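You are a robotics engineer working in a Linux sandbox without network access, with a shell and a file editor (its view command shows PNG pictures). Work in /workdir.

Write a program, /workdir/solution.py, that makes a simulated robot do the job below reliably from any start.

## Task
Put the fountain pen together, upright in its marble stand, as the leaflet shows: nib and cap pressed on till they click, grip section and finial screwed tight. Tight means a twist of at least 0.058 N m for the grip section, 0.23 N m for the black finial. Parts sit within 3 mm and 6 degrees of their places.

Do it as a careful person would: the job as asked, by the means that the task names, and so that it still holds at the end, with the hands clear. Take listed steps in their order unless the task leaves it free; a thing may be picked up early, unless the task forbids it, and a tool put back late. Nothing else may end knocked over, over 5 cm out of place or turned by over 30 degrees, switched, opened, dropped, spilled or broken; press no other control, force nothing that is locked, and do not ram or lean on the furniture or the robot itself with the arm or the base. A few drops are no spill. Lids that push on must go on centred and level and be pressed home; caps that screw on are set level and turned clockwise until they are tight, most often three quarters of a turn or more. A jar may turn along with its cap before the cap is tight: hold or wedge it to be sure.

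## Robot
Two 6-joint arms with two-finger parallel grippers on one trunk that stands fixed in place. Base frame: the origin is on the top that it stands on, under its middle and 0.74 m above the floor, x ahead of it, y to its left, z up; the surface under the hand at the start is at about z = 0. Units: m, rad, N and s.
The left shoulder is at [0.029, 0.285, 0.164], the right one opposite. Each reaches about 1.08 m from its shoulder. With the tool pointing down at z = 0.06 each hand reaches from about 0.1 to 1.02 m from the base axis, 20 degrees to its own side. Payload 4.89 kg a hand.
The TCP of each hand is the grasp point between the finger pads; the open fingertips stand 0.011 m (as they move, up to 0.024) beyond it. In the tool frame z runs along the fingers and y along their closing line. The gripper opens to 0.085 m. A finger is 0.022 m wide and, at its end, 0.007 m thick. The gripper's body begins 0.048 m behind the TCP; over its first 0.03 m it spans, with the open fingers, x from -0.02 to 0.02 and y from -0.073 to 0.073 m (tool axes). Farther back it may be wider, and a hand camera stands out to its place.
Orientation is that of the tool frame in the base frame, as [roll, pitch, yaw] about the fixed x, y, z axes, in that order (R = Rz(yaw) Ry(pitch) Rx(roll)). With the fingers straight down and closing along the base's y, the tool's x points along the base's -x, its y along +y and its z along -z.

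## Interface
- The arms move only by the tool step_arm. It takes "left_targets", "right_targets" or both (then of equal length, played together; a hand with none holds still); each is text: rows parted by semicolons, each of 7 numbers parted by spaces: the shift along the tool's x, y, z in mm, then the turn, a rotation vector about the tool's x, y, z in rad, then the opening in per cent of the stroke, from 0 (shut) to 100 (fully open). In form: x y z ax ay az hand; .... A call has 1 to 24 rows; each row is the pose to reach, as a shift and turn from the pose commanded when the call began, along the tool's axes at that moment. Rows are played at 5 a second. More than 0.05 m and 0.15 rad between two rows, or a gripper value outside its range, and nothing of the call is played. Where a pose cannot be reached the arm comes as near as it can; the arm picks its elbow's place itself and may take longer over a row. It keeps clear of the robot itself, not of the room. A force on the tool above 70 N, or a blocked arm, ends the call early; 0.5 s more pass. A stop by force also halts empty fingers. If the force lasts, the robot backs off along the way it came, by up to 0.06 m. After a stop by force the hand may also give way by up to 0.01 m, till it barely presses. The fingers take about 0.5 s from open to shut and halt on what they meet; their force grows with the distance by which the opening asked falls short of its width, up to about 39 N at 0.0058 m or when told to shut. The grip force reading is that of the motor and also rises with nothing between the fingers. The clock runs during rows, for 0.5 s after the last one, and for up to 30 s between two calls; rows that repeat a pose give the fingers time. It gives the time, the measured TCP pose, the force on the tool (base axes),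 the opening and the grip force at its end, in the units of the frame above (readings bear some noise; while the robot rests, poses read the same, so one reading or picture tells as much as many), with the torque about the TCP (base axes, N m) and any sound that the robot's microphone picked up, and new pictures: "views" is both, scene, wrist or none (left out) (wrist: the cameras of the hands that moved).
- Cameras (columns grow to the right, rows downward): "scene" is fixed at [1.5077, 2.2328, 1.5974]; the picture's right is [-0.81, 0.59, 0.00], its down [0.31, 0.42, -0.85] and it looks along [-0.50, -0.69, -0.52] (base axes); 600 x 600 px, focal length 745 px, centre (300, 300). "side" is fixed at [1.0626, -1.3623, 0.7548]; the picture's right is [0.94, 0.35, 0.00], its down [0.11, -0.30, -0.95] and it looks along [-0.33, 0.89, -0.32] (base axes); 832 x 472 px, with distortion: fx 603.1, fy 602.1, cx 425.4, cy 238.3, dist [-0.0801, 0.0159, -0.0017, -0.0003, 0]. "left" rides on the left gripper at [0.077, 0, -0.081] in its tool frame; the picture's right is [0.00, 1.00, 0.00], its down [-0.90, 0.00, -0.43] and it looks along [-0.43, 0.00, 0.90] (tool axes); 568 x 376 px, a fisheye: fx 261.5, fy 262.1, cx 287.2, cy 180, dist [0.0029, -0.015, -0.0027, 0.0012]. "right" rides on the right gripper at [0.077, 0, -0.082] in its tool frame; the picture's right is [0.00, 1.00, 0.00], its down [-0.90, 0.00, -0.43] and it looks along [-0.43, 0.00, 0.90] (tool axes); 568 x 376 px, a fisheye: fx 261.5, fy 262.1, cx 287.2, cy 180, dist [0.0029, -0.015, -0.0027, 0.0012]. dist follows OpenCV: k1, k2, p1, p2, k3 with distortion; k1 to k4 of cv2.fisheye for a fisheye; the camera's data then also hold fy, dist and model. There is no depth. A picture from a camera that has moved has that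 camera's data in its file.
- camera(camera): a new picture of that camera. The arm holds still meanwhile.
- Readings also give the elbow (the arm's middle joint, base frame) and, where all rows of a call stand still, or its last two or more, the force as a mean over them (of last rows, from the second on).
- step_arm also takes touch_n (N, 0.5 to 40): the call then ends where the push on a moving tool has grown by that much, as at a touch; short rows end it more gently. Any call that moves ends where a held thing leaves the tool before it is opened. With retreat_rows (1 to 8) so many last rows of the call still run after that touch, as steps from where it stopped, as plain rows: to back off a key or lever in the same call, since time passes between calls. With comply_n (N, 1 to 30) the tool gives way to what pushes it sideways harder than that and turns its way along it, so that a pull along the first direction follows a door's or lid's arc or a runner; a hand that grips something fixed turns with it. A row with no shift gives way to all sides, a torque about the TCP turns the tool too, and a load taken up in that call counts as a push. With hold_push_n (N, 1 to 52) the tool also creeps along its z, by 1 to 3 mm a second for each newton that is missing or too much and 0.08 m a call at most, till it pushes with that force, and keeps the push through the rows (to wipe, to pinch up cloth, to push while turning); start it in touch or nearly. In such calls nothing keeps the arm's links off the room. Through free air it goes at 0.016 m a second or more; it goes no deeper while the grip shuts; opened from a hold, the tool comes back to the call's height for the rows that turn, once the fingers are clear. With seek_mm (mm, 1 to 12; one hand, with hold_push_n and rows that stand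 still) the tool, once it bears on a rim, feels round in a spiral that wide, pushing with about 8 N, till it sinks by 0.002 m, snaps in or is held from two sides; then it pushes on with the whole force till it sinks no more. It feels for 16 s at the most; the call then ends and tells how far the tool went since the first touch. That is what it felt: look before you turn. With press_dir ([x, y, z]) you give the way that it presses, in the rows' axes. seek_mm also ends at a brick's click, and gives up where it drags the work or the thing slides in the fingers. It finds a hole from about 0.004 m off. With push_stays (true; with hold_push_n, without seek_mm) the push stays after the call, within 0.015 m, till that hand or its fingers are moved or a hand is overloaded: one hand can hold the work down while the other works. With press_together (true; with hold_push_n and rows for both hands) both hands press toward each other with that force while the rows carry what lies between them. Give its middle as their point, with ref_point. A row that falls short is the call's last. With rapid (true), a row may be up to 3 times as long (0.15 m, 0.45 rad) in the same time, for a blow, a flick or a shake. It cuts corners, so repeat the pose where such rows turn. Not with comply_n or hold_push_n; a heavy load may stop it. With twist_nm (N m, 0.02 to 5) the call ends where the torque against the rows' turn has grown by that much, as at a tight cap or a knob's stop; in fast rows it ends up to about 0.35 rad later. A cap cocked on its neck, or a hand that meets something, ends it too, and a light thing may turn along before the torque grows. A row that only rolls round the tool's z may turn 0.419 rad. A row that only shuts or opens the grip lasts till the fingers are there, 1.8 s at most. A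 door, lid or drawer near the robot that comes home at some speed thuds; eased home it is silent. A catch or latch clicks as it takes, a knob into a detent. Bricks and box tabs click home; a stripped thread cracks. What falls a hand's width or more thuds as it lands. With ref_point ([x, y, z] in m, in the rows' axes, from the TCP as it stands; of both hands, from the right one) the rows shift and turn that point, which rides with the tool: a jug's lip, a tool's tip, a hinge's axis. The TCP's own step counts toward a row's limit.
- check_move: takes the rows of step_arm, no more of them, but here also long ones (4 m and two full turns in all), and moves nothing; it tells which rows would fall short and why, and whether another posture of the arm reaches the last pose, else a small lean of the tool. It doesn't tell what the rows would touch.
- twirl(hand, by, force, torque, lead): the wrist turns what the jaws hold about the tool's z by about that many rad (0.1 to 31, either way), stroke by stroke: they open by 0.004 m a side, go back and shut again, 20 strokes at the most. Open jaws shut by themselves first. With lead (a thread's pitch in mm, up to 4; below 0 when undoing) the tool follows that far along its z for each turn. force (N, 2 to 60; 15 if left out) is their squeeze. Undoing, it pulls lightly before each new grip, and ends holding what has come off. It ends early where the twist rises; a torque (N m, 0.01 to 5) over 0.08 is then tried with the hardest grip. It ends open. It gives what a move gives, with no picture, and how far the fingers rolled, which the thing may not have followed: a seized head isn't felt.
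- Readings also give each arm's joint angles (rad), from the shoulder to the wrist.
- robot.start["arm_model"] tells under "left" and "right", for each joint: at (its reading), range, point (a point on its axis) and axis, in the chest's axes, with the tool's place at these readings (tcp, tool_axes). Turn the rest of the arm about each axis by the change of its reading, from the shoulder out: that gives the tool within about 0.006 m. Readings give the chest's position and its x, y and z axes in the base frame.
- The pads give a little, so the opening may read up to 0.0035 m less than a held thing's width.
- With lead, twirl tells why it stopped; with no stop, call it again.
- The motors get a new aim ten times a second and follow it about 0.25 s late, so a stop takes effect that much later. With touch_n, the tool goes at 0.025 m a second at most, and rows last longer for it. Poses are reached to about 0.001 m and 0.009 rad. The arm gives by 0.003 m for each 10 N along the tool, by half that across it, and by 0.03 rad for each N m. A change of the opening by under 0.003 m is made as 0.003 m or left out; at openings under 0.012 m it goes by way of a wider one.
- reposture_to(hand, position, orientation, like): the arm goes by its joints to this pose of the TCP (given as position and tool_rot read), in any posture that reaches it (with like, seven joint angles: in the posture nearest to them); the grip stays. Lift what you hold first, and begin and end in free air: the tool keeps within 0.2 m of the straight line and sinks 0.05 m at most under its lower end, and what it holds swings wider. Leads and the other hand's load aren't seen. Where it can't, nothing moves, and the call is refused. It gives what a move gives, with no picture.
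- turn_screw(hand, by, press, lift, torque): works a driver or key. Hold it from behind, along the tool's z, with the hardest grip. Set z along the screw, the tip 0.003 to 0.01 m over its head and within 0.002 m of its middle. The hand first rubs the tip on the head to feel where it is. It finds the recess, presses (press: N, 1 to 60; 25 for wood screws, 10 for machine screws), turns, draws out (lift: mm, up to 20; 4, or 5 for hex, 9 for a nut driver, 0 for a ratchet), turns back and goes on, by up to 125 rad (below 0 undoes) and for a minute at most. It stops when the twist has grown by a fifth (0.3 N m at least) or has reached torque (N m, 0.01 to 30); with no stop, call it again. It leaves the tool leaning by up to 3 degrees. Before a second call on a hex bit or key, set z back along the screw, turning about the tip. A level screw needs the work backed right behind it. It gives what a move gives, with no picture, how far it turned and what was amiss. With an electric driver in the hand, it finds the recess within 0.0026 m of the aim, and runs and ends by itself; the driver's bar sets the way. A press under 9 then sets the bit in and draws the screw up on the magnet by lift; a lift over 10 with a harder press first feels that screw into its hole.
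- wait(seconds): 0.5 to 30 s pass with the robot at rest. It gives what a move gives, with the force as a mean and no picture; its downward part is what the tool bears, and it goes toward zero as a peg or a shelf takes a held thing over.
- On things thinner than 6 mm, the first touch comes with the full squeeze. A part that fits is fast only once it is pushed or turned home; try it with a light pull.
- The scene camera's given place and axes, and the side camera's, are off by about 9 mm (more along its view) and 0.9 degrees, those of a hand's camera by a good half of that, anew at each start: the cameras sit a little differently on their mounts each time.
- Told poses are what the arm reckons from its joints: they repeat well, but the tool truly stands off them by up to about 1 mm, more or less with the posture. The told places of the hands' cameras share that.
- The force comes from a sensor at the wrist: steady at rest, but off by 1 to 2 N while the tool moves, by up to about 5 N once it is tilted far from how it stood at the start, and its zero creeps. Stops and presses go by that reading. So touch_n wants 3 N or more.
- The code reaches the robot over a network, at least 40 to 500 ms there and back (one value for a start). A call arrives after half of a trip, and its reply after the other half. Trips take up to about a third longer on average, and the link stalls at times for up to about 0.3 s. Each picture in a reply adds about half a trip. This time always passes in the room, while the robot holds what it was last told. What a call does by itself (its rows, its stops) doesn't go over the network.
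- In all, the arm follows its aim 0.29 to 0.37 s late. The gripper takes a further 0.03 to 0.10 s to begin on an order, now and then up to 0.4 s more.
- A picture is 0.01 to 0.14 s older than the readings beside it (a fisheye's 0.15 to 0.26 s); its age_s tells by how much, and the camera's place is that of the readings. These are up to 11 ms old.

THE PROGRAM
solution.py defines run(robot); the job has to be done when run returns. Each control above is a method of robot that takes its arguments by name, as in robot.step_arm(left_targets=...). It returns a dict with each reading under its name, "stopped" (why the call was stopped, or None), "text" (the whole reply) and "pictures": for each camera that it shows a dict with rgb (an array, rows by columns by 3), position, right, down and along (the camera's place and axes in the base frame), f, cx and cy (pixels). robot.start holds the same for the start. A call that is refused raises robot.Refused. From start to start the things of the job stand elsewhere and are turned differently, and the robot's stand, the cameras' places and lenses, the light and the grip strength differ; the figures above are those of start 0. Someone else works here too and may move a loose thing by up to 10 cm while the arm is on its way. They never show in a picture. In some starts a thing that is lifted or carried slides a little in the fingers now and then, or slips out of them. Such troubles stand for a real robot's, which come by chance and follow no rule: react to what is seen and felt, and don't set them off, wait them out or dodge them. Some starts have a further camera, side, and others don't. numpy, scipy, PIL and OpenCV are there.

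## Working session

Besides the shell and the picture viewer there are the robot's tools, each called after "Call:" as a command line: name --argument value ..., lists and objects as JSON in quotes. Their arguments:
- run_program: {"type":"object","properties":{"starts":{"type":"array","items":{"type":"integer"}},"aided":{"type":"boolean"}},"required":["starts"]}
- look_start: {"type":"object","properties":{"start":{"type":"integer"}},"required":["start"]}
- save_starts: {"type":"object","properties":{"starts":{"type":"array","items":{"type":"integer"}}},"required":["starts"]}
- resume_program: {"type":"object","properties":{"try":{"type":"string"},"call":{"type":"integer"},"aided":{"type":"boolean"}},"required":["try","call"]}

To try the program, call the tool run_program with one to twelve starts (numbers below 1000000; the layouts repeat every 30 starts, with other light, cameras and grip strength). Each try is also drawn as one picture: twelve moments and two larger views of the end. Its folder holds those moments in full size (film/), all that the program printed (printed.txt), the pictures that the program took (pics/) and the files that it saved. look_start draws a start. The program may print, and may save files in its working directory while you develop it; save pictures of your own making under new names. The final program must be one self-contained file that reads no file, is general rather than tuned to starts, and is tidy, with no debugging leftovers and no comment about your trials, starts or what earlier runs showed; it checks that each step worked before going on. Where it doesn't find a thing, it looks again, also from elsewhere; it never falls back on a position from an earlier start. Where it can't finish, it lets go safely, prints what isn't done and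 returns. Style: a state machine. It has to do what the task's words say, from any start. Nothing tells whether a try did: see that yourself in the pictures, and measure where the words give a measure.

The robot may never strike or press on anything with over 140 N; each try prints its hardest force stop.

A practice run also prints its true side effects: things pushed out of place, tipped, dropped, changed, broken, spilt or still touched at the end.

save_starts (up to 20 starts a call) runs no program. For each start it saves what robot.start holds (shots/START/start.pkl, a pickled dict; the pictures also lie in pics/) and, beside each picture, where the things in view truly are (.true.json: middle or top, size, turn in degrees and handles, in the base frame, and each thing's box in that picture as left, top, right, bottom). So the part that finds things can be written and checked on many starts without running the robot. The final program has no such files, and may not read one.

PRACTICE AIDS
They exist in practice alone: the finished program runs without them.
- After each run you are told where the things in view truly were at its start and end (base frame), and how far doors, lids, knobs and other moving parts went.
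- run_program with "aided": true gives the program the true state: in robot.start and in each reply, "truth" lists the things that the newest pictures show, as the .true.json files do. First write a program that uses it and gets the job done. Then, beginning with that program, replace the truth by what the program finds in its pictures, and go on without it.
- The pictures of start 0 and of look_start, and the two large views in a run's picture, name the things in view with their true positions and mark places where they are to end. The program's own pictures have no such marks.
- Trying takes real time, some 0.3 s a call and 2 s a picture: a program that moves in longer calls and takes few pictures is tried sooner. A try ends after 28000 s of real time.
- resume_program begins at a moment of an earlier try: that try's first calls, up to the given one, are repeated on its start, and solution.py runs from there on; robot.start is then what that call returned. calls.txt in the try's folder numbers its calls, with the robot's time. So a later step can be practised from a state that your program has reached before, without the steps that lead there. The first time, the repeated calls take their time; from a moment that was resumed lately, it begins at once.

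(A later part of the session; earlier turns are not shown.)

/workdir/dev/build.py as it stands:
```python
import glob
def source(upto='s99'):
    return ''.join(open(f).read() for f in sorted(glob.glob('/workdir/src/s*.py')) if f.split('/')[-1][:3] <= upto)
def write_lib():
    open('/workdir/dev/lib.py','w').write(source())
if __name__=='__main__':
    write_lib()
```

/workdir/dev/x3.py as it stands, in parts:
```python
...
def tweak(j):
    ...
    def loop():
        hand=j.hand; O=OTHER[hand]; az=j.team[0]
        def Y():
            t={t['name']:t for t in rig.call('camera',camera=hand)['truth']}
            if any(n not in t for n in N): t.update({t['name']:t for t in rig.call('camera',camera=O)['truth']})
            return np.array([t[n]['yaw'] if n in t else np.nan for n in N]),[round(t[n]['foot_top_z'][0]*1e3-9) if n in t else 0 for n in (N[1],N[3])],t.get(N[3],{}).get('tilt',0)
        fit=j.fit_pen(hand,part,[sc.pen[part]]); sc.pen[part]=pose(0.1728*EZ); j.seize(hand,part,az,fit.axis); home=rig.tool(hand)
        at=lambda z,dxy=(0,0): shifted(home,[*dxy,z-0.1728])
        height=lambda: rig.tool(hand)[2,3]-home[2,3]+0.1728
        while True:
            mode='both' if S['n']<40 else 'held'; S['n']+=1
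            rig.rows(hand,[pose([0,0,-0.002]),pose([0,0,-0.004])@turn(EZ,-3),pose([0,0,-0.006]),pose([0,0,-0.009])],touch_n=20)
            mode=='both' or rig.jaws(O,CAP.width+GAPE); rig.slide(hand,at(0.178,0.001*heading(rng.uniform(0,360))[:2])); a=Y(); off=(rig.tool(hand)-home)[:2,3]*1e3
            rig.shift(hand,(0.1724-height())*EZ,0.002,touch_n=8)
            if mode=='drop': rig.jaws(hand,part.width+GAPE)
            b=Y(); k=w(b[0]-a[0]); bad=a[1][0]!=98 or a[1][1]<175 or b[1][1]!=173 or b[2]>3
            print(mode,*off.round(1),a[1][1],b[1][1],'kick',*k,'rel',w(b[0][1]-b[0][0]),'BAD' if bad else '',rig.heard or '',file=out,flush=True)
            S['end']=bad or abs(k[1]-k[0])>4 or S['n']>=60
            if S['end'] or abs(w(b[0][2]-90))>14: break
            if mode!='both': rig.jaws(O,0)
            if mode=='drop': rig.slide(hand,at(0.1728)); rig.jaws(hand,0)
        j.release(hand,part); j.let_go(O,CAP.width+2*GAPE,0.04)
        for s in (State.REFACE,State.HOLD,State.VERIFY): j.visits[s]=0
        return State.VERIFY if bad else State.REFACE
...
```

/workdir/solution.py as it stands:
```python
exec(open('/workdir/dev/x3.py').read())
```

```bash
cd /workdir; ls runs/062_start88; cat dev/job.py; tail -30 runs/062_start88/log.txt; tail -20 runs/062_start88/calls.txt | cut -c1-250
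```

```text
calls.txt
film
film.png
log.txt
pics
printed.txt
solution.py
states.pkl
trials.txt
truths.pkl
views00.pkl
"""dev wrapper: logging, truth, state pickles.  solution.py: exec(open(job.py)); run=make(...)"""
import sys; sys.path.insert(0,'/workdir/dev')
import build, pickle, time, glob, os, traceback, copy, io
exec(build.source())
np.set_printoptions(precision=4, suppress=True, linewidth=170)
NAMES={'barrel':'pen barrel','ink cartridge':'ink cartridge','gold band':'gold band','grip section':'grip section','gold nib':'gold nib','cap':'teal pen cap','pocket clip':'pocket clip','black finial':'black finial'}
class Pk(pickle.Pickler):
    def persistent_id(s,o):
        if isinstance(o,Part): return ('part',o.name)
        if isinstance(o,State): return ('state',o.name)
class Unpk(pickle.Unpickler):
    def persistent_load(s,i): return State[i[1]] if i[0]=='state' else next(p for p in PARTS if p.name==i[1])
SKIP=('rig','scene','mover','planner','n','log','t0','out','full','stop','truths','quiet')
def snapshot(j):
    return dict(job={k:(str(v) if isinstance(v,Exception) else v) for k,v in j.__dict__.items() if k not in SKIP and isinstance(v,(list,dict,tuple,str,int,float,np.ndarray,np.number,type(None),Exception,set))},
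        scene=dict(j.scene.__dict__),rig={k:v for k,v in j.rig.__dict__.items() if k in('offset','mount','grey','opening','heard')},n=j.n)
def dumps(o):
    f=io.BytesIO(); Pk(f).dump(o); return f.getvalue()
def loads(b): return Unpk(io.BytesIO(b)).load()
def restore(j,d):
    j.__dict__.update(d['job']); j.scene.__dict__.update(d['scene']); j.rig.__dict__.update(d['rig']); j.n=d['n']
    if j.scene.site is None: j.scene.site=j.scene.board
    j.rig.heard=[None,*re.findall('snap|pop',str(j.rig.heard))][-1]
_locate,_refine,_calibrate,_track=locate,refine,calibrate,track
def track(T,*a,**k):
    r=_track(T,*a,**k)
    if J and (r is None or r is not T): J.say('  TRACK',len(a[0]),None if r is None else ((r-T)[:2,3]*1e3).round(1))
    return r
J=None
def locate(scene,views,parts):
    r=_locate(scene,views,parts)
    if J: J.say('  seen '+', '.join('%s %.2f%s'%(p.name[-4:],m,J.err(p,T)) for p,(m,T) in r.items() if m>0.2 or p is J.part))
    return r
def calibrate(rig,scene,views):
    f=_calibrate(rig,scene,views)
    if J: J.say('  cal %.2f n%d'%(f.support()[0],len(views)),scene.board[:2,3],'off',(f.x[3:6]*1e3).round(1),(f.x[12:15]*1e3).round(1))
    return f
class Dev(Job):
    maxsearch,maxrecover=25,6
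    def __init__(s,robot,stop=None):
        global J
        super().__init__(robot); J=s; s.n=0; s.log=[]; s.out=open('log.txt','w'); s.stop=stop; s.truths={}; s.full=[]; s.t0=time.time()
        call,look=s.rig.call,s.rig.look
        def counted(name,**k):
            s.n+=1; r=call(name,**k)
            for t in r.get('truth') or []: s.truths[t['name']]=t
            if r.get('stopped') or r.get('heard'):
                h='left' if 'left_targets' in k else 'right'
                s.say('  #%d %s %s F%s T%s w%.1f'%(s.n,(r.get('stopped') or '')[:60],r.get('heard') or '',r[h+'_contact_force'],r[h+'_wrist_torque'],r[h+'_grip_width']*1e3))
            return r
        def looked(h,pts):
            v=look(h,pts); d=dict(v.__dict__); d.update(rgb=v.rgb.astype(np.uint8),image=None,maps=None,broad=None,grey=s.rig.grey[h],tools=dict(v.tools),n=s.n,truth=s.rig.read.get('truth'),tag=s.full[-1][0],snap=dumps(snapshot(s)))
            s.log.append((v if s.full[-1][0].endswith('SURVEY') else None,d)); return v
        rows=s.rig.rows
        def rowed(*a,**k):
            r=rows(*a,**k)
            if r==SHORT:
                Q=[s.rig.arms[h].joints(s.rig.tool(h),False) for h in HANDS]; A,B=[s.mover.swept(h,[s.rig.tool(h)]) for h in HANDS]
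                D=np.linalg.norm(A[:,None,:3]-B[:,:3],axis=2)-A[:,3:]-B[:,3]; i,k=np.unravel_index(D.argmin(),D.shape)
                s.say('  #%d SHORT %s'%(s.n,a[0]),Q[0].round(2),Q[1].round(2),'pair',i,k,'%.0f'%(D.min()*1e3))
            return r
        s.rig.call,s.rig.look,s.rig.rows=counted,looked,rowed
    def say(s,*a): print(*a,file=s.out,flush=True)
    def err(s,p,T):
        t=s.truths.get(NAMES[p.name])
        return '' if t is None else '(%.0f)'%(np.linalg.norm(p.middle(T)[:2]-t['centre'][:2])*1e3)
    def fit_pen(s,hand,part,guesses,*a,**k):
        before=s.scene.stand; f=super().fit_pen(hand,part,guesses,*a,**k); held=part not in s.scene.pen
        T=inv(f.axis)@f.tool@f.hold if held else f.pen[part]; t=s.truths.get(NAMES[part.name])
        txt=''
        if held: D=inv(s.scene.held[hand][1])@f.hold; txt='dhold %s %.0f'%((D[:3,3]*1e3).round(1),angle(D[:3,2],EZ))
        s.say('  fit #%d %.2f/%d all %.2f'%(s.n,*f.support_of(part),f.support()[0]),(T[:3,3]*1e3).round(1),'tilt %.1f spin %.0f'%(angle(T[:3,2],EZ),spin_of(T)),txt,'st',((s.scene.stand-before)[:2,3]*1e3).round(1),
              '' if t is None else 'TRUE z%.0f t%s y%s'%(t['foot_top_z'][0]*1e3-9,t['tilt'],t['yaw']-90))
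        return f
    def take(s,part,g):
        s.say('  grasp %s %.1f %s open %.0f'%(g.hand,g.merit,g.style and tuple(round(float(x),4) for x in g.style),g.opening*1e3)); super().take(part,g); s.say('  w%.1f'%(s.rig.width(g.hand)*1e3))
    def step(s,state):
        name=s.todo[0].name[-4:].strip() if s.todo and s.todo[0] else ''
        s.full.append((name+' '+state.name,s.n,dumps((state,snapshot(s)))))
        if (s.stop and s.stop(s,state)) or s.visits[State.SEARCH]>s.maxsearch or s.visits[State.RECOVER]>s.maxrecover: s.say('STOP'); print('DEV STOP',s.full[-1][0]); return State.DONE
        s.say('%s %s #%d t%.0f r%.0f'%(name,state.name,s.n,s.rig.read['clock'],time.time()-s.t0))
        r=super().step(state)
        if state is State.RELOCATE: s.say('  board',s.scene.board[:2,3],'%.1f'%spin_of(s.scene.board),'stand',s.scene.stand[:2,3],'%.1f'%spin_of(s.scene.stand))
        if r in(State.RECOVER,State.RELOCATE) and state is not State.RELOCATE: s.say('  TROUBLE',s.trouble if isinstance(s.trouble,Trouble) else ''.join(traceback.format_exception(s.trouble))[-900:])
        if state is State.SURVEY:
            for v,d in s.log: d['T']=d['T'] if v is None else v.T
            s.log=[(None,d) for v,d in s.log]
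        return r
    def go(s,state):
        try:
            while state is not State.DONE: state=s.step(state)
        except Exception: s.say(traceback.format_exc()); print(traceback.format_exc()[-700:])
        for v,d in s.log: d['T']=d['T'] if v is None else v.T
        D=[d for v,d in s.log]
        for k in range(0,len(D),40): pickle.dump(D[k:k+40],open('views%02d.pkl'%(k//40),'wb'))
        pickle.dump([{k:d[k] for k in('n','tag','hand','truth')} for d in D],open('truths.pkl','wb'))
        pickle.dump(dict(states=s.full,start={k:s.rig.robot.start[k] for k in('arm_model','chest position')}),open('states.pkl','wb'))
        odd=collections.Counter(t for t,_,_ in s.full if t.split()[-1] in('RECOVER','SEARCH','LAY_DOWN','SHOVE','GIVE_UP'))
        print('calls',s.n,'clock %.0f real %.0f'%(s.rig.read['clock'],time.time()-s.t0),dict(odd))
def make(resume=None,stop=None,only=None,tweak=None):
    def run(robot):
        state=State.SURVEY
        if resume:
            D=pickle.load(open(sorted(glob.glob(f'/workdir/runs/{resume[0]}*/states.pkl'),key=len)[0],'rb'))
            for k,v in D['start'].items(): robot.start.setdefault(k,v)
        j=Dev(robot,stop)
        if only:
            j.todo=[None]+only[int(os.getcwd().split('start')[-1].split('_')[0])%30]; j.stop=lambda j,state: state is State.INSERT
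        if resume:
            state,d=loads([b for t,n,b in D['states'] if n==resume[1]][0]); restore(j,d)
        if tweak: state=tweak(j) or state
        j.go(state)
    return run
nial INSERT #467 t1016 r0
nial VERIFY #470 t1021 r13
  fit #472 0.82/108 all 0.76 [  0.2  -0.  173. ] tilt 0.6 spin -0  st [-0.1 -0.1] TRUE z173 t0 y-135.0
nial REFACE #472 t1021 r18
  fit #478 0.93/89 all 0.81 [  0.   -0.1 161.8] tilt 0.2 spin -32  st [-0.2 -0.1] TRUE z122 t0 y-32.0
nial REFACE #493 t1079 r142
  fit #497 0.95/128 all 0.83 [ -0.1   0.1 161.7] tilt 0.3 spin -1  st [-0.3 -0.1] TRUE z122 t0 y1.0
nial HOLD #497 t1098 r191
  fit #504 0.77/83 all 0.83 [  0.    0.1 172.9] tilt 0.3 spin 0  st [-0.2 -0.4] TRUE z173 t0 y-104.0
TRIALS 508
  fit #510 0.72/78 all 0.76 [ -0.1   0.1 172.9] tilt 0.4 spin -0  st [0.5 0.2] TRUE z173 t0 y-103.0
526 1147.9 s camera
527 1149.6 s step_arm
528 1150.6 s step_arm
529 1150.7 s camera
530 1152.3 s step_arm
531 1152.5 s camera
532 1154.1 s step_arm
533 1155.1 s step_arm
534 1155.2 s camera
535 1156.7 s step_arm
536 1156.8 s camera
537 1158.4 s step_arm
538 1159.4 s step_arm
539 1159.6 s camera
540 1161.0 s step_arm
541 1161.1 s camera
542 1162.6 s step_arm
543 1164.0 s step_arm
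544 1165.4 s step_arm
545 1167.0 s step_arm
```

```bash
cd /workdir; python - <<'E'
s=open('dev/x3.py').read()
s=s.replace("bad=a[1][0]!=98 or a[1][1]<175 or b[1][1]!=173 or b[2]>3","bad=a[1][1]<175 or b[1][1]>174 or b[2]>6 or rig.heard=='pop'")
s=s.replace("print(mode,*off.round(1),a[1][1],b[1][1],","print(mode,*off.round(1),a[1],b[1],b[2],")
s=s.replace("S['n']<40","S['n']<45").replace("S['n']>=60","S['n']>=70")
open('dev/x3.py','w').write(s)
E
```

```text
(no output)
```

Call:
resume_program --try "056_start88" --call 467 --aided true

```text
start 88: the program ran to its end; ended at 1369 s after 307 calls; force stops 0; side effects: none; picture: runs/063_start88/film.png
truly, at the start (base frame, m): pen barrel middle [0.545, -0.17, 0.053], turned 90.0 degrees; ink cartridge middle [0.545, -0.25, 0.05], turned 90.0 degrees; gold band middle [0.445, -0.17, 0.024], turned 90.0 degrees; pocket clip middle [0.556, 0.23, 0.018], turned -121.0 degrees; grip section middle [0.369, -0.175, 0.016], turned -32.0 degrees; gold nib middle [0.615, -0.224, 0.014], turned 26.0 degrees; teal pen cap middle [0.593, -0.091, 0.019], turned 57.0 degrees; black finial middle [0.469, 0.228, 0.018], turned -45.0 degrees; marble pen stand middle [0.455, -0.05, 0.035], turned 90.0 degrees; fountain pen board middle [0.465, -0.05, 0.03], turned 90.0 degrees; fountain pen leaflet middle [0.189, -0.05, 0.133], turned 90.0 degrees
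truly, at the end (base frame, m): pen barrel middle [0.457, -0.05, 0.075], turned 174.0 degrees; gold band middle [0.457, -0.05, 0.104], turned 180.0 degrees; pocket clip middle [0.459, -0.049, 0.154], turned 102.0 degrees; teal pen cap middle [0.457, -0.05, 0.145], turned 132.0 degrees; black finial middle [0.457, -0.05, 0.191], turned -19.0 degrees; marble pen stand middle [0.457, -0.05, 0.035], turned 89.0 degrees; fountain pen board middle [0.465, -0.05, 0.03], turned 90.0 degrees; fountain pen leaflet middle [0.189, -0.05, 0.133], turned 90.0 degrees; green peg stamp middle [0.55, 0.09, -0.211], turned 90.0 degrees; stamp carousel board middle [0.45, -0.05, -0.239], turned 90.0 degrees; brass washer middle [0.56, -0.18, -0.228], turned 90.0 degrees; purple peg stamp middle [0.55, 0.165, -0.211], turned 90.0 degrees; brass washer middle [0.56, -0.24, -0.228], turned 90.0 degrees; orange peg stamp middle [0.55, 0.24, -0.211], turned 90.0 degrees; brass knob middle [0.56, -0.3, -0.223], turned 90.0 degrees
calls 774 clock 1368 real 1264 {}
```

```bash
cd /workdir; cat runs/063_start88/trials.txt; tail -12 runs/063_start88/log.txt
```

```text
both -0.8 0.9 [98, 178] [98, 173] 0 kick -1.0 0.0 -1.0 0.0 rel -48.0  
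both 1.0 0.5 [98, 178] [98, 173] 0 kick 1.0 0.0 4.0 0.0 rel -49.0  
both 0.9 0.3 [98, 178] [98, 173] 0 kick 0.0 0.0 0.0 0.0 rel -49.0  
both 0.4 -0.7 [98, 178] [98, 173] 1 kick 1.0 1.0 -5.0 0.0 rel -49.0  
both 1.1 0.5 [98, 177] [98, 173] 1 kick 0.0 0.0 3.0 0.0 rel -49.0  
both 0.8 1.2 [98, 178] [98, 173] 0 kick 0.0 1.0 0.0 0.0 rel -48.0  
both 0.3 -1.0 [98, 178] [98, 173] 1 kick 1.0 0.0 4.0 0.0 rel -49.0  
both 0.1 0.5 [98, 179] [98, 173] 0 kick 0.0 0.0 0.0 0.0 rel -49.0  
both 0.2 -1.7 [98, 178] [98, 173] 1 kick 0.0 1.0 -2.0 0.0 rel -48.0  
both 0.7 -1.2 [98, 177] [98, 173] 1 kick -1.0 -1.0 -19.0 0.0 rel -49.0  
both -0.3 0.3 [98, 177] [98, 173] 0 kick 0.0 0.0 0.0 0.0 rel -49.0  
both 0.3 1.0 [99, 178] [98, 173] 0 kick 0.0 0.0 8.0 0.0 rel -49.0  
both 1.3 -0.3 [98, 177] [98, 173] 1 kick -1.0 0.0 0.0 -1.0 rel -49.0  
both 1.2 -0.3 [99, 177] [98, 173] 1 kick -1.0 0.0 -1.0 0.0 rel -49.0  
both 0.2 0.1 [98, 177] [98, 173] 1 kick 0.0 0.0 -1.0 0.0 rel -50.0  
both 1.6 0.3 [99, 177] [98, 173] 1 kick 1.0 1.0 5.0 0.0 rel -50.0  
both 1.4 0.1 [98, 177] [98, 173] 1 kick 0.0 0.0 0.0 0.0 rel -50.0  
both -0.2 -0.9 [98, 177] [98, 173] 1 kick 3.0 0.0 0.0 0.0 rel -53.0  
both -0.3 0.3 [98, 177] [98, 173] 1 kick 0.0 0.0 0.0 0.0 rel -53.0  
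both -0.1 0.0 [98, 177] [98, 173] 1 kick -1.0 -1.0 3.0 0.0 rel -54.0  
both -1.1 -0.6 [99, 177] [98, 173] 1 kick 1.0 0.0 -1.0 0.0 rel -54.0  
both -0.6 0.8 [99, 177] [98, 173] 0 kick -1.0 0.0 -2.0 -1.0 rel -53.0  
both -0.2 -0.9 [99, 177] [98, 173] 1 kick 0.0 0.0 -2.0 0.0 rel -53.0  
both -0.1 0.6 [99, 176] [98, 173] 0 kick 0.0 0.0 2.0 0.0 rel -53.0  
both 0.2 1.2 [99, 176] [98, 173] 0 kick 0.0 0.0 1.0 0.0 rel -53.0  
both 0.5 0.4 [98, 176] [98, 173] 0 kick 0.0 0.0 0.0 0.0 rel -53.0  
both 0.1 -0.6 [98, 177] [98, 173] 1 kick 0.0 1.0 -1.0 0.0 rel -52.0  
both -1.2 -0.2 [98, 176] [98, 173] 1 kick 0.0 0.0 3.0 0.0 rel -52.0  
both -1.0 -0.4 [98, 177] [98, 173] 1 kick 0.0 0.0 0.0 0.0 rel -52.0  
both -0.3 0.4 [98, 176] [98, 173] 0 kick 0.0 -1.0 1.0 0.0 rel -53.0  
both 0.2 1.1 [98, 176] [98, 173] 0 kick 0.0 0.0 -5.0 0.0 rel -53.0  
both 0.3 0.9 [98, 177] [98, 173] 0 kick 0.0 0.0 0.0 0.0 rel -53.0  
both 1.0 -0.1 [98, 177] [98, 173] 0 kick 0.0 0.0 0.0 0.0 rel -53.0  
both 0.5 -1.2 [98, 176] [98, 173] 0 kick 0.0 0.0 3.0 -1.0 rel -53.0  
both -0.3 0.6 [99, 176] [98, 173] 0 kick 0.0 0.0 0.0 0.0 rel -53.0  
both 0.7 1.0 [99, 176] [98, 173] 0 kick 0.0 0.0 1.0 0.0 rel -53.0  
both -0.7 -0.6 [99, 177] [98, 173] 1 kick 0.0 0.0 -5.0 1.0 rel -53.0  
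both -1.2 0.2 [99, 176] [98, 173] 1 kick -1.0 0.0 0.0 0.0 rel -52.0  
both -0.1 0.6 [98, 177] [98, 173] 0 kick 0.0 0.0 6.0 -1.0 rel -52.0  
both 1.1 0.3 [99, 176] [98, 173] 0 kick -1.0 0.0 -1.0 0.0 rel -52.0  
both 1.3 0.3 [98, 176] [98, 173] 1 kick 0.0 0.0 0.0 0.0 rel -52.0  
both -0.4 -1.0 [98, 176] [98, 172] 5 kick 0.0 0.0 -2.0 3.0 rel -52.0  
both -0.2 0.8 [98, 175] [98, 173] 1 kick 0.0 -1.0 0.0 0.0 rel -53.0  
both 0.7 0.3 [99, 176] [98, 173] 0 kick 0.0 0.0 1.0 0.0 rel -53.0  
both 0.9 0.1 [99, 176] [98, 173] 0 kick 0.0 0.0 0.0 0.0 rel -53.0  
held 0.8 0.1 [98, 177] [98, 173] 0 kick 0.0 -1.0 -9.0 0.0 rel -53.0  
held 0.0 -0.3 [98, 176] [98, 173] 0 kick -1.0 -1.0 8.0 0.0 rel -53.0  
held 0.3 0.3 [98, 176] [98, 173] 0 kick 1.0 1.0 0.0 0.0 rel -53.0  
held -1.0 0.7 [98, 176] [98, 173] 1 kick -4.0 6.0 6.0 0.0 rel -42.0  
nial INSERT #467 t1016 r0
nial VERIFY #470 t1021 r14
  fit #472 0.81/107 all 0.75 [  0.2  -0.1 173. ] tilt 0.6 spin -0  st [-0.2  0. ] TRUE z173 t0 y-135.0
nial REFACE #472 t1021 r18
  fit #478 0.92/90 all 0.78 [ -0.2   0.1 161.8] tilt 0.1 spin -32  st [-0.1 -0.2] TRUE z122 t0 y-31.0
nial REFACE #491 t1077 r137
  fit #495 0.93/117 all 0.81 [ -0.2   0.1 161.6] tilt 0.5 spin -1  st [-0.3  0.1] TRUE z122 t0 y1.0
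nial HOLD #495 t1093 r178
  fit #502 0.75/80 all 0.83 [  0.1   0.  172.9] tilt 0.3 spin -0  st [-0.1 -0.3] TRUE z173 t0 y-104.0
TRIALS 511
  fit #513 0.69/71 all 0.74 [ -1.3  -0.3 172.4] tilt 0.4 spin -0  st [0.5 0.2] TRUE z173 t0 y-103.0
```

```bash
cd /workdir; diff -r tmp/src_056 src; cat src/s75_pen.py; cat dev/sim.py; cat dev/runsim.sh; cat dev/ed.py dev/mk.py
```

```text
diff -r tmp/src_056/s20_things.py src/s20_things.py
63a64
>     waists: tuple = ()      # the heights on the pen at which a hand can hold it from the side
70c71
<         for length in ("width", "zone", "lows", "entry", "caught", "release", "seat", "thread"):
---
>         for length in ("width", "zone", "lows", "entry", "caught", "release", "seat", "waists", "thread"):
95c96
<     rests=[lying(7.8), pose()], holder=(90, -120, 4))
---
>     rests=[lying(7.8), pose()], holder=(90, -120, 4), waists=(73,))
127c128
<     rests=[lying(9.5), pose()], pushes=(22, 32, 44))
---
>     rests=[lying(9.5), pose()], waists=(116, 110), pushes=(22, 32, 44))
145,146c146,147
< # While a part is screwed on, the other hand holds this part, at one of these heights.
< COUNTERHOLD = {GRIP: (BARREL, [0.073]), FINIAL: (CAP, [0.116, 0.11])}
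---
> # While a part is screwed on, the other hand holds this part.
> COUNTERHOLD = {GRIP: BARREL, FINIAL: CAP}
147a149
> PROOF_TWIST = 0.085     # more than the grip section needs, and less than makes the cap slip round on it
diff -r tmp/src_056/s80_grasp.py src/s80_grasp.py
296c296
<     def holds(self, part, heights):
---
>     def holds(self, part):
302c302
<             for lean, azimuth, height in grid((90, 82, 78), np.arange(0, 360, 6), heights):
---
>             for lean, azimuth, height in grid((90, 82, 78), np.arange(0, 360, 6), part.waists):
312,314c312,313
<     def teams(self, part):
<         """(holding hand, its pose from the pen's axis, (first azimuth, stroke) for the other) to screw a part on."""
<         base, heights = COUNTERHOLD[part]
---
>     def teams(self, part, base):
>         """(holding hand, its pose from the pen's axis, (first azimuth, stroke) for the other) to turn a part against a base."""
316c315
<         for hand, H in self.holds(base, heights)[:40]:
---
>         for hand, H in self.holds(base)[:40]:
diff -r tmp/src_056/s90_job.py src/s90_job.py
8c8
<                            "PRESS FACE REFACE HOLD SCREW TIGHTEN SQUARE RELOCATE RECOVER GIVE_UP FINISH DONE")
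---
>                            "PRESS FACE REFACE HOLD SCREW TIGHTEN SECURE SQUARE RELOCATE RECOVER GIVE_UP FINISH DONE")
14c14
< AFTER_FASTENING = (State.FACE, State.SQUARE, State.NEXT)
---
> AFTER_FASTENING = (State.FACE, State.SECURE, State.SQUARE, State.NEXT)
301c301
<         return State.FACE if part.front else State.SQUARE if part is FINIAL else State.NEXT
---
>         return State.FACE if part.front else State.SECURE if part is FINIAL else State.NEXT
339,345c339,340
<     def square(self):
<         """The pen creeps round in the holding hand while the finial is tightened: turn all of it back."""
<         return State.NEXT if self.faces_front(CLIP, FINIAL, self.visits[State.SQUARE]) else State.SQUARE
< 
<     def hold(self):
<         """Hold the pen from the side, so that it can't turn along while the part is screwed on."""
<         base = COUNTERHOLD[self.part][0]
---
>     def counterhold(self, base):
>         """Hold a part of the pen from the side, with the other hand waiting over the present part."""
348c343
<         for holder, H, way in self.planner.teams(self.part)[:12]:
---
>         for holder, H, way in self.planner.teams(self.part, base)[:12]:
354,355c349
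<                 self.grip(holder, base.width)
<                 return State.SCREW
---
>                 return self.grip(holder, base.width)
357a352,356
>     def hold(self):
>         """Hold the pen, so that it can't turn along while the part is screwed on."""
>         self.counterhold(COUNTERHOLD[self.part])
>         return State.SCREW
> 
377a377,382
>     def twist_home(self, twists):
>         """Turn the present part slowly, with a stroke for each of some twists, till one is reached; then let go of it."""
>         tight = any(self.stroke(self.hand, self.part, min(-self.team[1], 60), 2.6, twist)[1] for twist in twists)
>         self.release(self.hand, self.part)
>         return tight
> 
379,385c384,386
<         """Turn on slowly till the twist is well over what is asked."""
<         part, hand, tight = self.part, self.hand, False
<         for twist in part.torques:
<             tight = self.stroke(hand, part, min(-self.team[1], 60), 2.6, twist)[1]
<             if tight:
<                 break
<         self.release(hand, part)
---
>         """Turn on till the twist is well over what is asked."""
>         part = self.part
>         tight = self.twist_home(part.torques)
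390,391c391,405
<         self.let_go(OTHER[hand], self.rig.width(OTHER[hand]) + 2 * GAPE, 0.04)
<         return State.SQUARE if part is FINIAL else State.NEXT
---
>         self.free_hands()
>         return State.SECURE if part is FINIAL else State.NEXT
> 
>     def secure(self):
>         """The finial's jolt may have eased the grip section: twist the pen against its barrel to be sure of it."""
>         self.counterhold(BARREL)
>         self.seize(self.hand, FINIAL, self.team[0], self.fit_pen(self.hand, FINIAL, [self.scene.pen[FINIAL]]).axis)
>         if not self.twist_home([PROOF_TWIST] * 4):
>             self.doubts.append(f"the {GRIP.name} may not be tight")
>         self.free_hands()
>         return State.SQUARE
> 
>     def square(self):
>         """The pen creeps round in the holding hand while it is twisted: turn all of it back."""
>         return State.NEXT if self.faces_front(CLIP, FINIAL, self.visits[State.SQUARE]) else State.SQUARE
397c411
<                 self.let_go(hand, self.rig.width(hand) + GAPE, 0.04)
---
>                 self.let_go(hand, self.rig.width(hand) + 2 * GAPE, 0.04)


class PenFit(Fit):
    """Fits the pen in its stand, and what a hand holds over it, to pictures taken at one moment.

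    The given hand's told pose counts as exact, so stand, axis and hold are as that hand has to take
    them.  pen holds the parts' poses from the axis.  unsure is a part on the pen whose height,
    lean and turn are to be found out; guess is its pose, or the held part's, to start from."""

    def __init__(self, rig, scene, views, hand, unsure, guess, spans):
        self.scene, self.tool, self.views = scene, rig.tool(hand), views
        self.load, self.first_hold = scene.held.get(hand, (None, None))
        self.first_pen = dict(scene.pen)
        if unsure is None:
            self.first_hold = guess
        else:
            self.first_pen[unsure] = guess
        sigmas = [[0.0012] * 3 + [0.002, 0.002, 0.005], [0.0003] * 2 + [0.0001, 0.012, 0.012, 1e-6]]
        sigmas.append([0.003, 0.0003, 0.003, 0.015, 0.06, 0.015] if self.load else [1e-6] * 6)
        for part in scene.pen:
            play = 0.0004 if part in (CARTRIDGE, BAND, CLIP) else 0.0001
            sigmas.append([0.001, 0.001, 0.004, 0.04, 0.04, 0.3 if part.front else 1e-6] if part is unsure
                          else [play, play, 0.0002, 1e-6, 1e-6, 0.05 if part.front else 1e-6])
        sigmas += [[0.0003] * 3 + [0.002] * 3 if view.hand == hand else [0.0012] * 3 + [0.003] * 3 for view in views]
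        self.rest = [(SHEET, scene.board)] + scene.pegs() + scene.lying_about()
        super().__init__(views, self.arrange, np.ravel(sigmas), spans)
        self.arrange(self.x)

    def arrange(self, x):
        x = x.reshape(-1, 6)
        self.stand = self.scene.stand @ nudge(x[0])
        self.axis = self.stand @ about(SOCKET.middle, x[1])
        self.pen = {part: T @ nudge(six) for (part, T), six in zip(self.first_pen.items(), x[3:])}
        fitted = [(part.shape, self.axis @ T) for part, T in self.pen.items()]
        if self.load:
            self.hold = about(apply(self.first_hold, self.load.zone.mean() * EZ), x[2]) @ self.first_hold
            fitted.append((self.load.shape, self.tool @ self.hold))
        fitted += [(shape, self.stand @ T) for shape, T in STAND]
        return [(view.T @ nudge(six), fitted, self.rest + view.hands()) for view, six in zip(self.views, x[3 + len(self.pen):])]

    def level_stand(self):
        """The stand's pose, kept flat on the mat."""
        return self.scene.stand @ nudge(self.x[:6] * [1, 1, 0, 0, 0, 1])

    def support_of(self, part):
        share, count = self.support([*self.pen, self.load].index(part))
        return min(share, count / 20), count

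    def mouth_is_filled(self):
        """Whether the barrel's mouth is pale with the cartridge's neck, whose edges hardly show against the mat."""
        points = apply(self.axis, grid((-MM, 0, MM), (-MM, 0, MM), [BARREL.seat + BARREL.length + 0.5 * MM]))
        pale = []
        for view, (camera, _, _) in zip(self.views, self.arrange(self.x)):
            rays, pixels = points - camera[:3, 3], view.pixel(apply(inv(camera), points))
            free = view.shows(pixels) & np.isinf(trace(view.hands(), camera[:3, 3], unit(rays))[0])
            if free.all() and angle(rays[0], -EZ) < 65 and np.linalg.norm(rays[0]) < 0.3:
                pale.append(np.median(view.sample(pixels[None])[0], axis=0).min() > 0.28)
        return bool(pale) and all(pale)

    def stand_missing(self):
        """Whether the stand should show well in the pictures, and doesn't."""
        own = self.owner >= len(self.pen) + bool(self.load)
        return own.sum() > 100 and self.agrees[own].mean() < 0.2
"""planning-only simulation of the whole job from the true layout: python sim.py flip starts..."""
exec(open('/workdir/dev/ld.py').read())
import sys,json,types
def truth(s):
    d={}
    for f in glob.glob(f'/workdir/shots/{s%30}/pics/*.true.json'):
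        for t in json.load(open(f))['things']: d[t['name']]=t
    return d
def true_pose(p,tr,flip=0):
    T=turn(EZ,tr['yaw']+(270 if p is CLIP else 90+flip))@(p.rests[1] if p is CLIP else p.rests[0]); m=p.middle(T)
    return shifted(T,[tr['centre'][0]-m[0],tr['centre'][1]-m[1],MAT_TOP])
class Sim(Job):
    def __init__(s,n,flip,mess=None):
        super().__init__(R0); t=truth(n); sc=s.scene; c=t['marble pen stand']['centre']; sc.site=sc.board=sc.stand=pose([c[0],c[1],MAT_TOP]); s.out=[]; s.nrows=0; s.minroom=(1,'')
        for p in PARTS: sc.loose[p]=sc.board@p.holder if p.holder is not None else true_pose(p,t[NAMES[p.name]],flip)
        if mess: mess(sc)
        rig=s.rig; s.twisted=0
        def rows(hand,steps,openings=None,**o):
            here=rig.tool(hand); T=here@steps[-1]; s.nrows+=len(steps)+3
            for S in steps:
                if rig.arms[hand].joints(here@S) is None: s.out.append('UNREACH:%s %s'%(s.tag,np.round(rig.arms[hand].joints(here@S,False),2))); break
            rig.read[hand+'_position']=T[:3,3]; rig.read[hand+'_tool_rot']=Rotation.from_matrix(T[:3,:3]).as_euler('xyz')
            if openings: rig.opening[hand]=openings[-1]
            if rig.opening[hand]>0: rig.read[hand+'_grip_width']=rig.opening[hand]
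            if 'hold_push_n' in o: rig.heard='snap'
            if 'twist_nm' in o:
                s.twisted+=1
                if s.scene.pen[s.part][2,3]<s.part.seat+0.0019: return 'twist'
        rig.rows=rows; rig.mend_posture=lambda *a:None
        for h in HANDS: rows(h,[inv(rig.tool(h))@s.mover.PARKED[h]])
    def reach(s,hand,tool,**k):
        if s.tag.endswith(('HOLD','SECURE')): s.out.append('H%d/%d/%d'%(azimuth_of(tool[:3,2]),round(angle(tool[:3,2],-EZ)),round(apply(tool,[0,0,finger_tip(.017)-.01])[2]*1e3-9)))
        super().reach(hand,tool,**k)
    def grip(s,hand,width): s.rig.opening[hand]=0; s.rig.read[hand+'_grip_width']=width
    def look(s,hand): return types.SimpleNamespace(T=s.rig.tool(hand)@MOUNT)
    def note(s,*a): return 1
    def take(s,part,g):
        hold=inv(g.tool)@s.scene.loose[part]; s.reach(g.hand,g.tool); s.grip(g.hand,g.width); s.scene.held[g.hand]=part,hold; del s.scene.loose[part]; s.scene.untouched.discard(part); s.rig.shift(g.hand,0.04*EZ)
        s.out.append('%s%s'%(g.hand[0].upper(),int(g.style[0]) if g.style else '~'))
    def fit_pen(s,hand,part,guesses,enough=0):
        sc=s.scene; P=apply(sc.stand,[0,0,part.entry]); C=[(s.rig.tool(h)@MOUNT)[:3,3] for h in (hand,OTHER[hand])]
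        key=s.tag.split()[-1]
        if (key=='ALIGN' and s.visits[State.ALIGN]==2) or (key in('FACE','REFACE','SQUARE') and s.visits[State[key]]==1 and part is not NIB) or key=='PRESS':
            d=np.linalg.norm(C[1]-P); a=angle(C[0]-P,C[1]-P); s.out.append('%s%d/%d%s'%(key[0].lower(),d*100,a,'!!' if d>0.27 or not 35<a<150 else ''))
        pen=dict(sc.pen)
        if part in pen: pen[part]=guesses[0]
        return types.SimpleNamespace(axis=sc.stand,hold=sc.held.get(hand,[0,0])[1],pen=pen,support_of=lambda p:(1,100),mouth_is_filled=lambda:True)
    def go(s):
        state=State.NEXT
        while state is not State.DONE:
            s.tag=(s.part.name[-4:].strip() if s.todo and s.part else '')+' '+state.name
            if state is State.FIND and s.visits[State.FIND]==0: s.out.append('|'+s.part.name[-4:].strip())
            if state in(State.SHOVE,State.GIVE_UP,State.SEARCH): s.out.append(state.name)
            state=s.step(state)
            if state is State.RECOVER: s.out.append('TROUBLE[%s: %s]'%(s.tag,s.trouble if isinstance(s.trouble,Trouble) else ''.join(traceback.format_exception(s.trouble))[-600:]))
            if s.visits[State.RECOVER]>2: break
if __name__=='__main__':
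  for n in map(int,sys.argv[2:]):
    t0=time.time(); s=Sim(n,int(sys.argv[1]))
    with contextlib.redirect_stdout(io.StringIO()): s.go()
    print(n,' '.join(s.out),'rows',s.nrows,'%.0fs'%(time.time()-t0),flush=True)
# runsim.sh flip "a b c" "d e f"
export OMP_NUM_THREADS=1 PYTHONWARNINGS=ignore
timeout 570 python sim.py $1 $2 > ../tmp/sa.txt 2>&1 &
timeout 570 python sim.py $1 $3 > ../tmp/sb.txt 2>&1; wait; cat ../tmp/sa.txt ../tmp/sb.txt | sed 's/ p5[0-9]\/[0-9]*!!//g' | cut -c1-500
def sub(p,old,new):
    p='/workdir/src/'+p if '/' not in p else p
    s=open(p).read(); assert s.count(old)==1,(p,s.count(old),old); open(p,'w').write(s.replace(old,new))
def between(p,a,b,new):
    p='/workdir/src/'+p if '/' not in p else p
    s=open(p).read(); i=s.index(a); j=s.index(b,i) if b else len(s); open(p,'w').write(s[:i]+new+s[j:])
"""mk.py dev|final : write /workdir/solution.py"""
import sys,build
src=build.source()
if sys.argv[1]=='dev':
    job=open('/workdir/dev/job.py').read().replace("import sys; sys.path.insert(0,'/workdir/dev')\n",'').replace('import build, ','import ').replace('exec(build.source())\n','')
    src+='\n\n'+job+'\nrun=make(%s)\n'%(sys.argv[2] if len(sys.argv)>2 else '')
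open('/workdir/solution.py','w').write(src); compile(src,'solution','exec')
```

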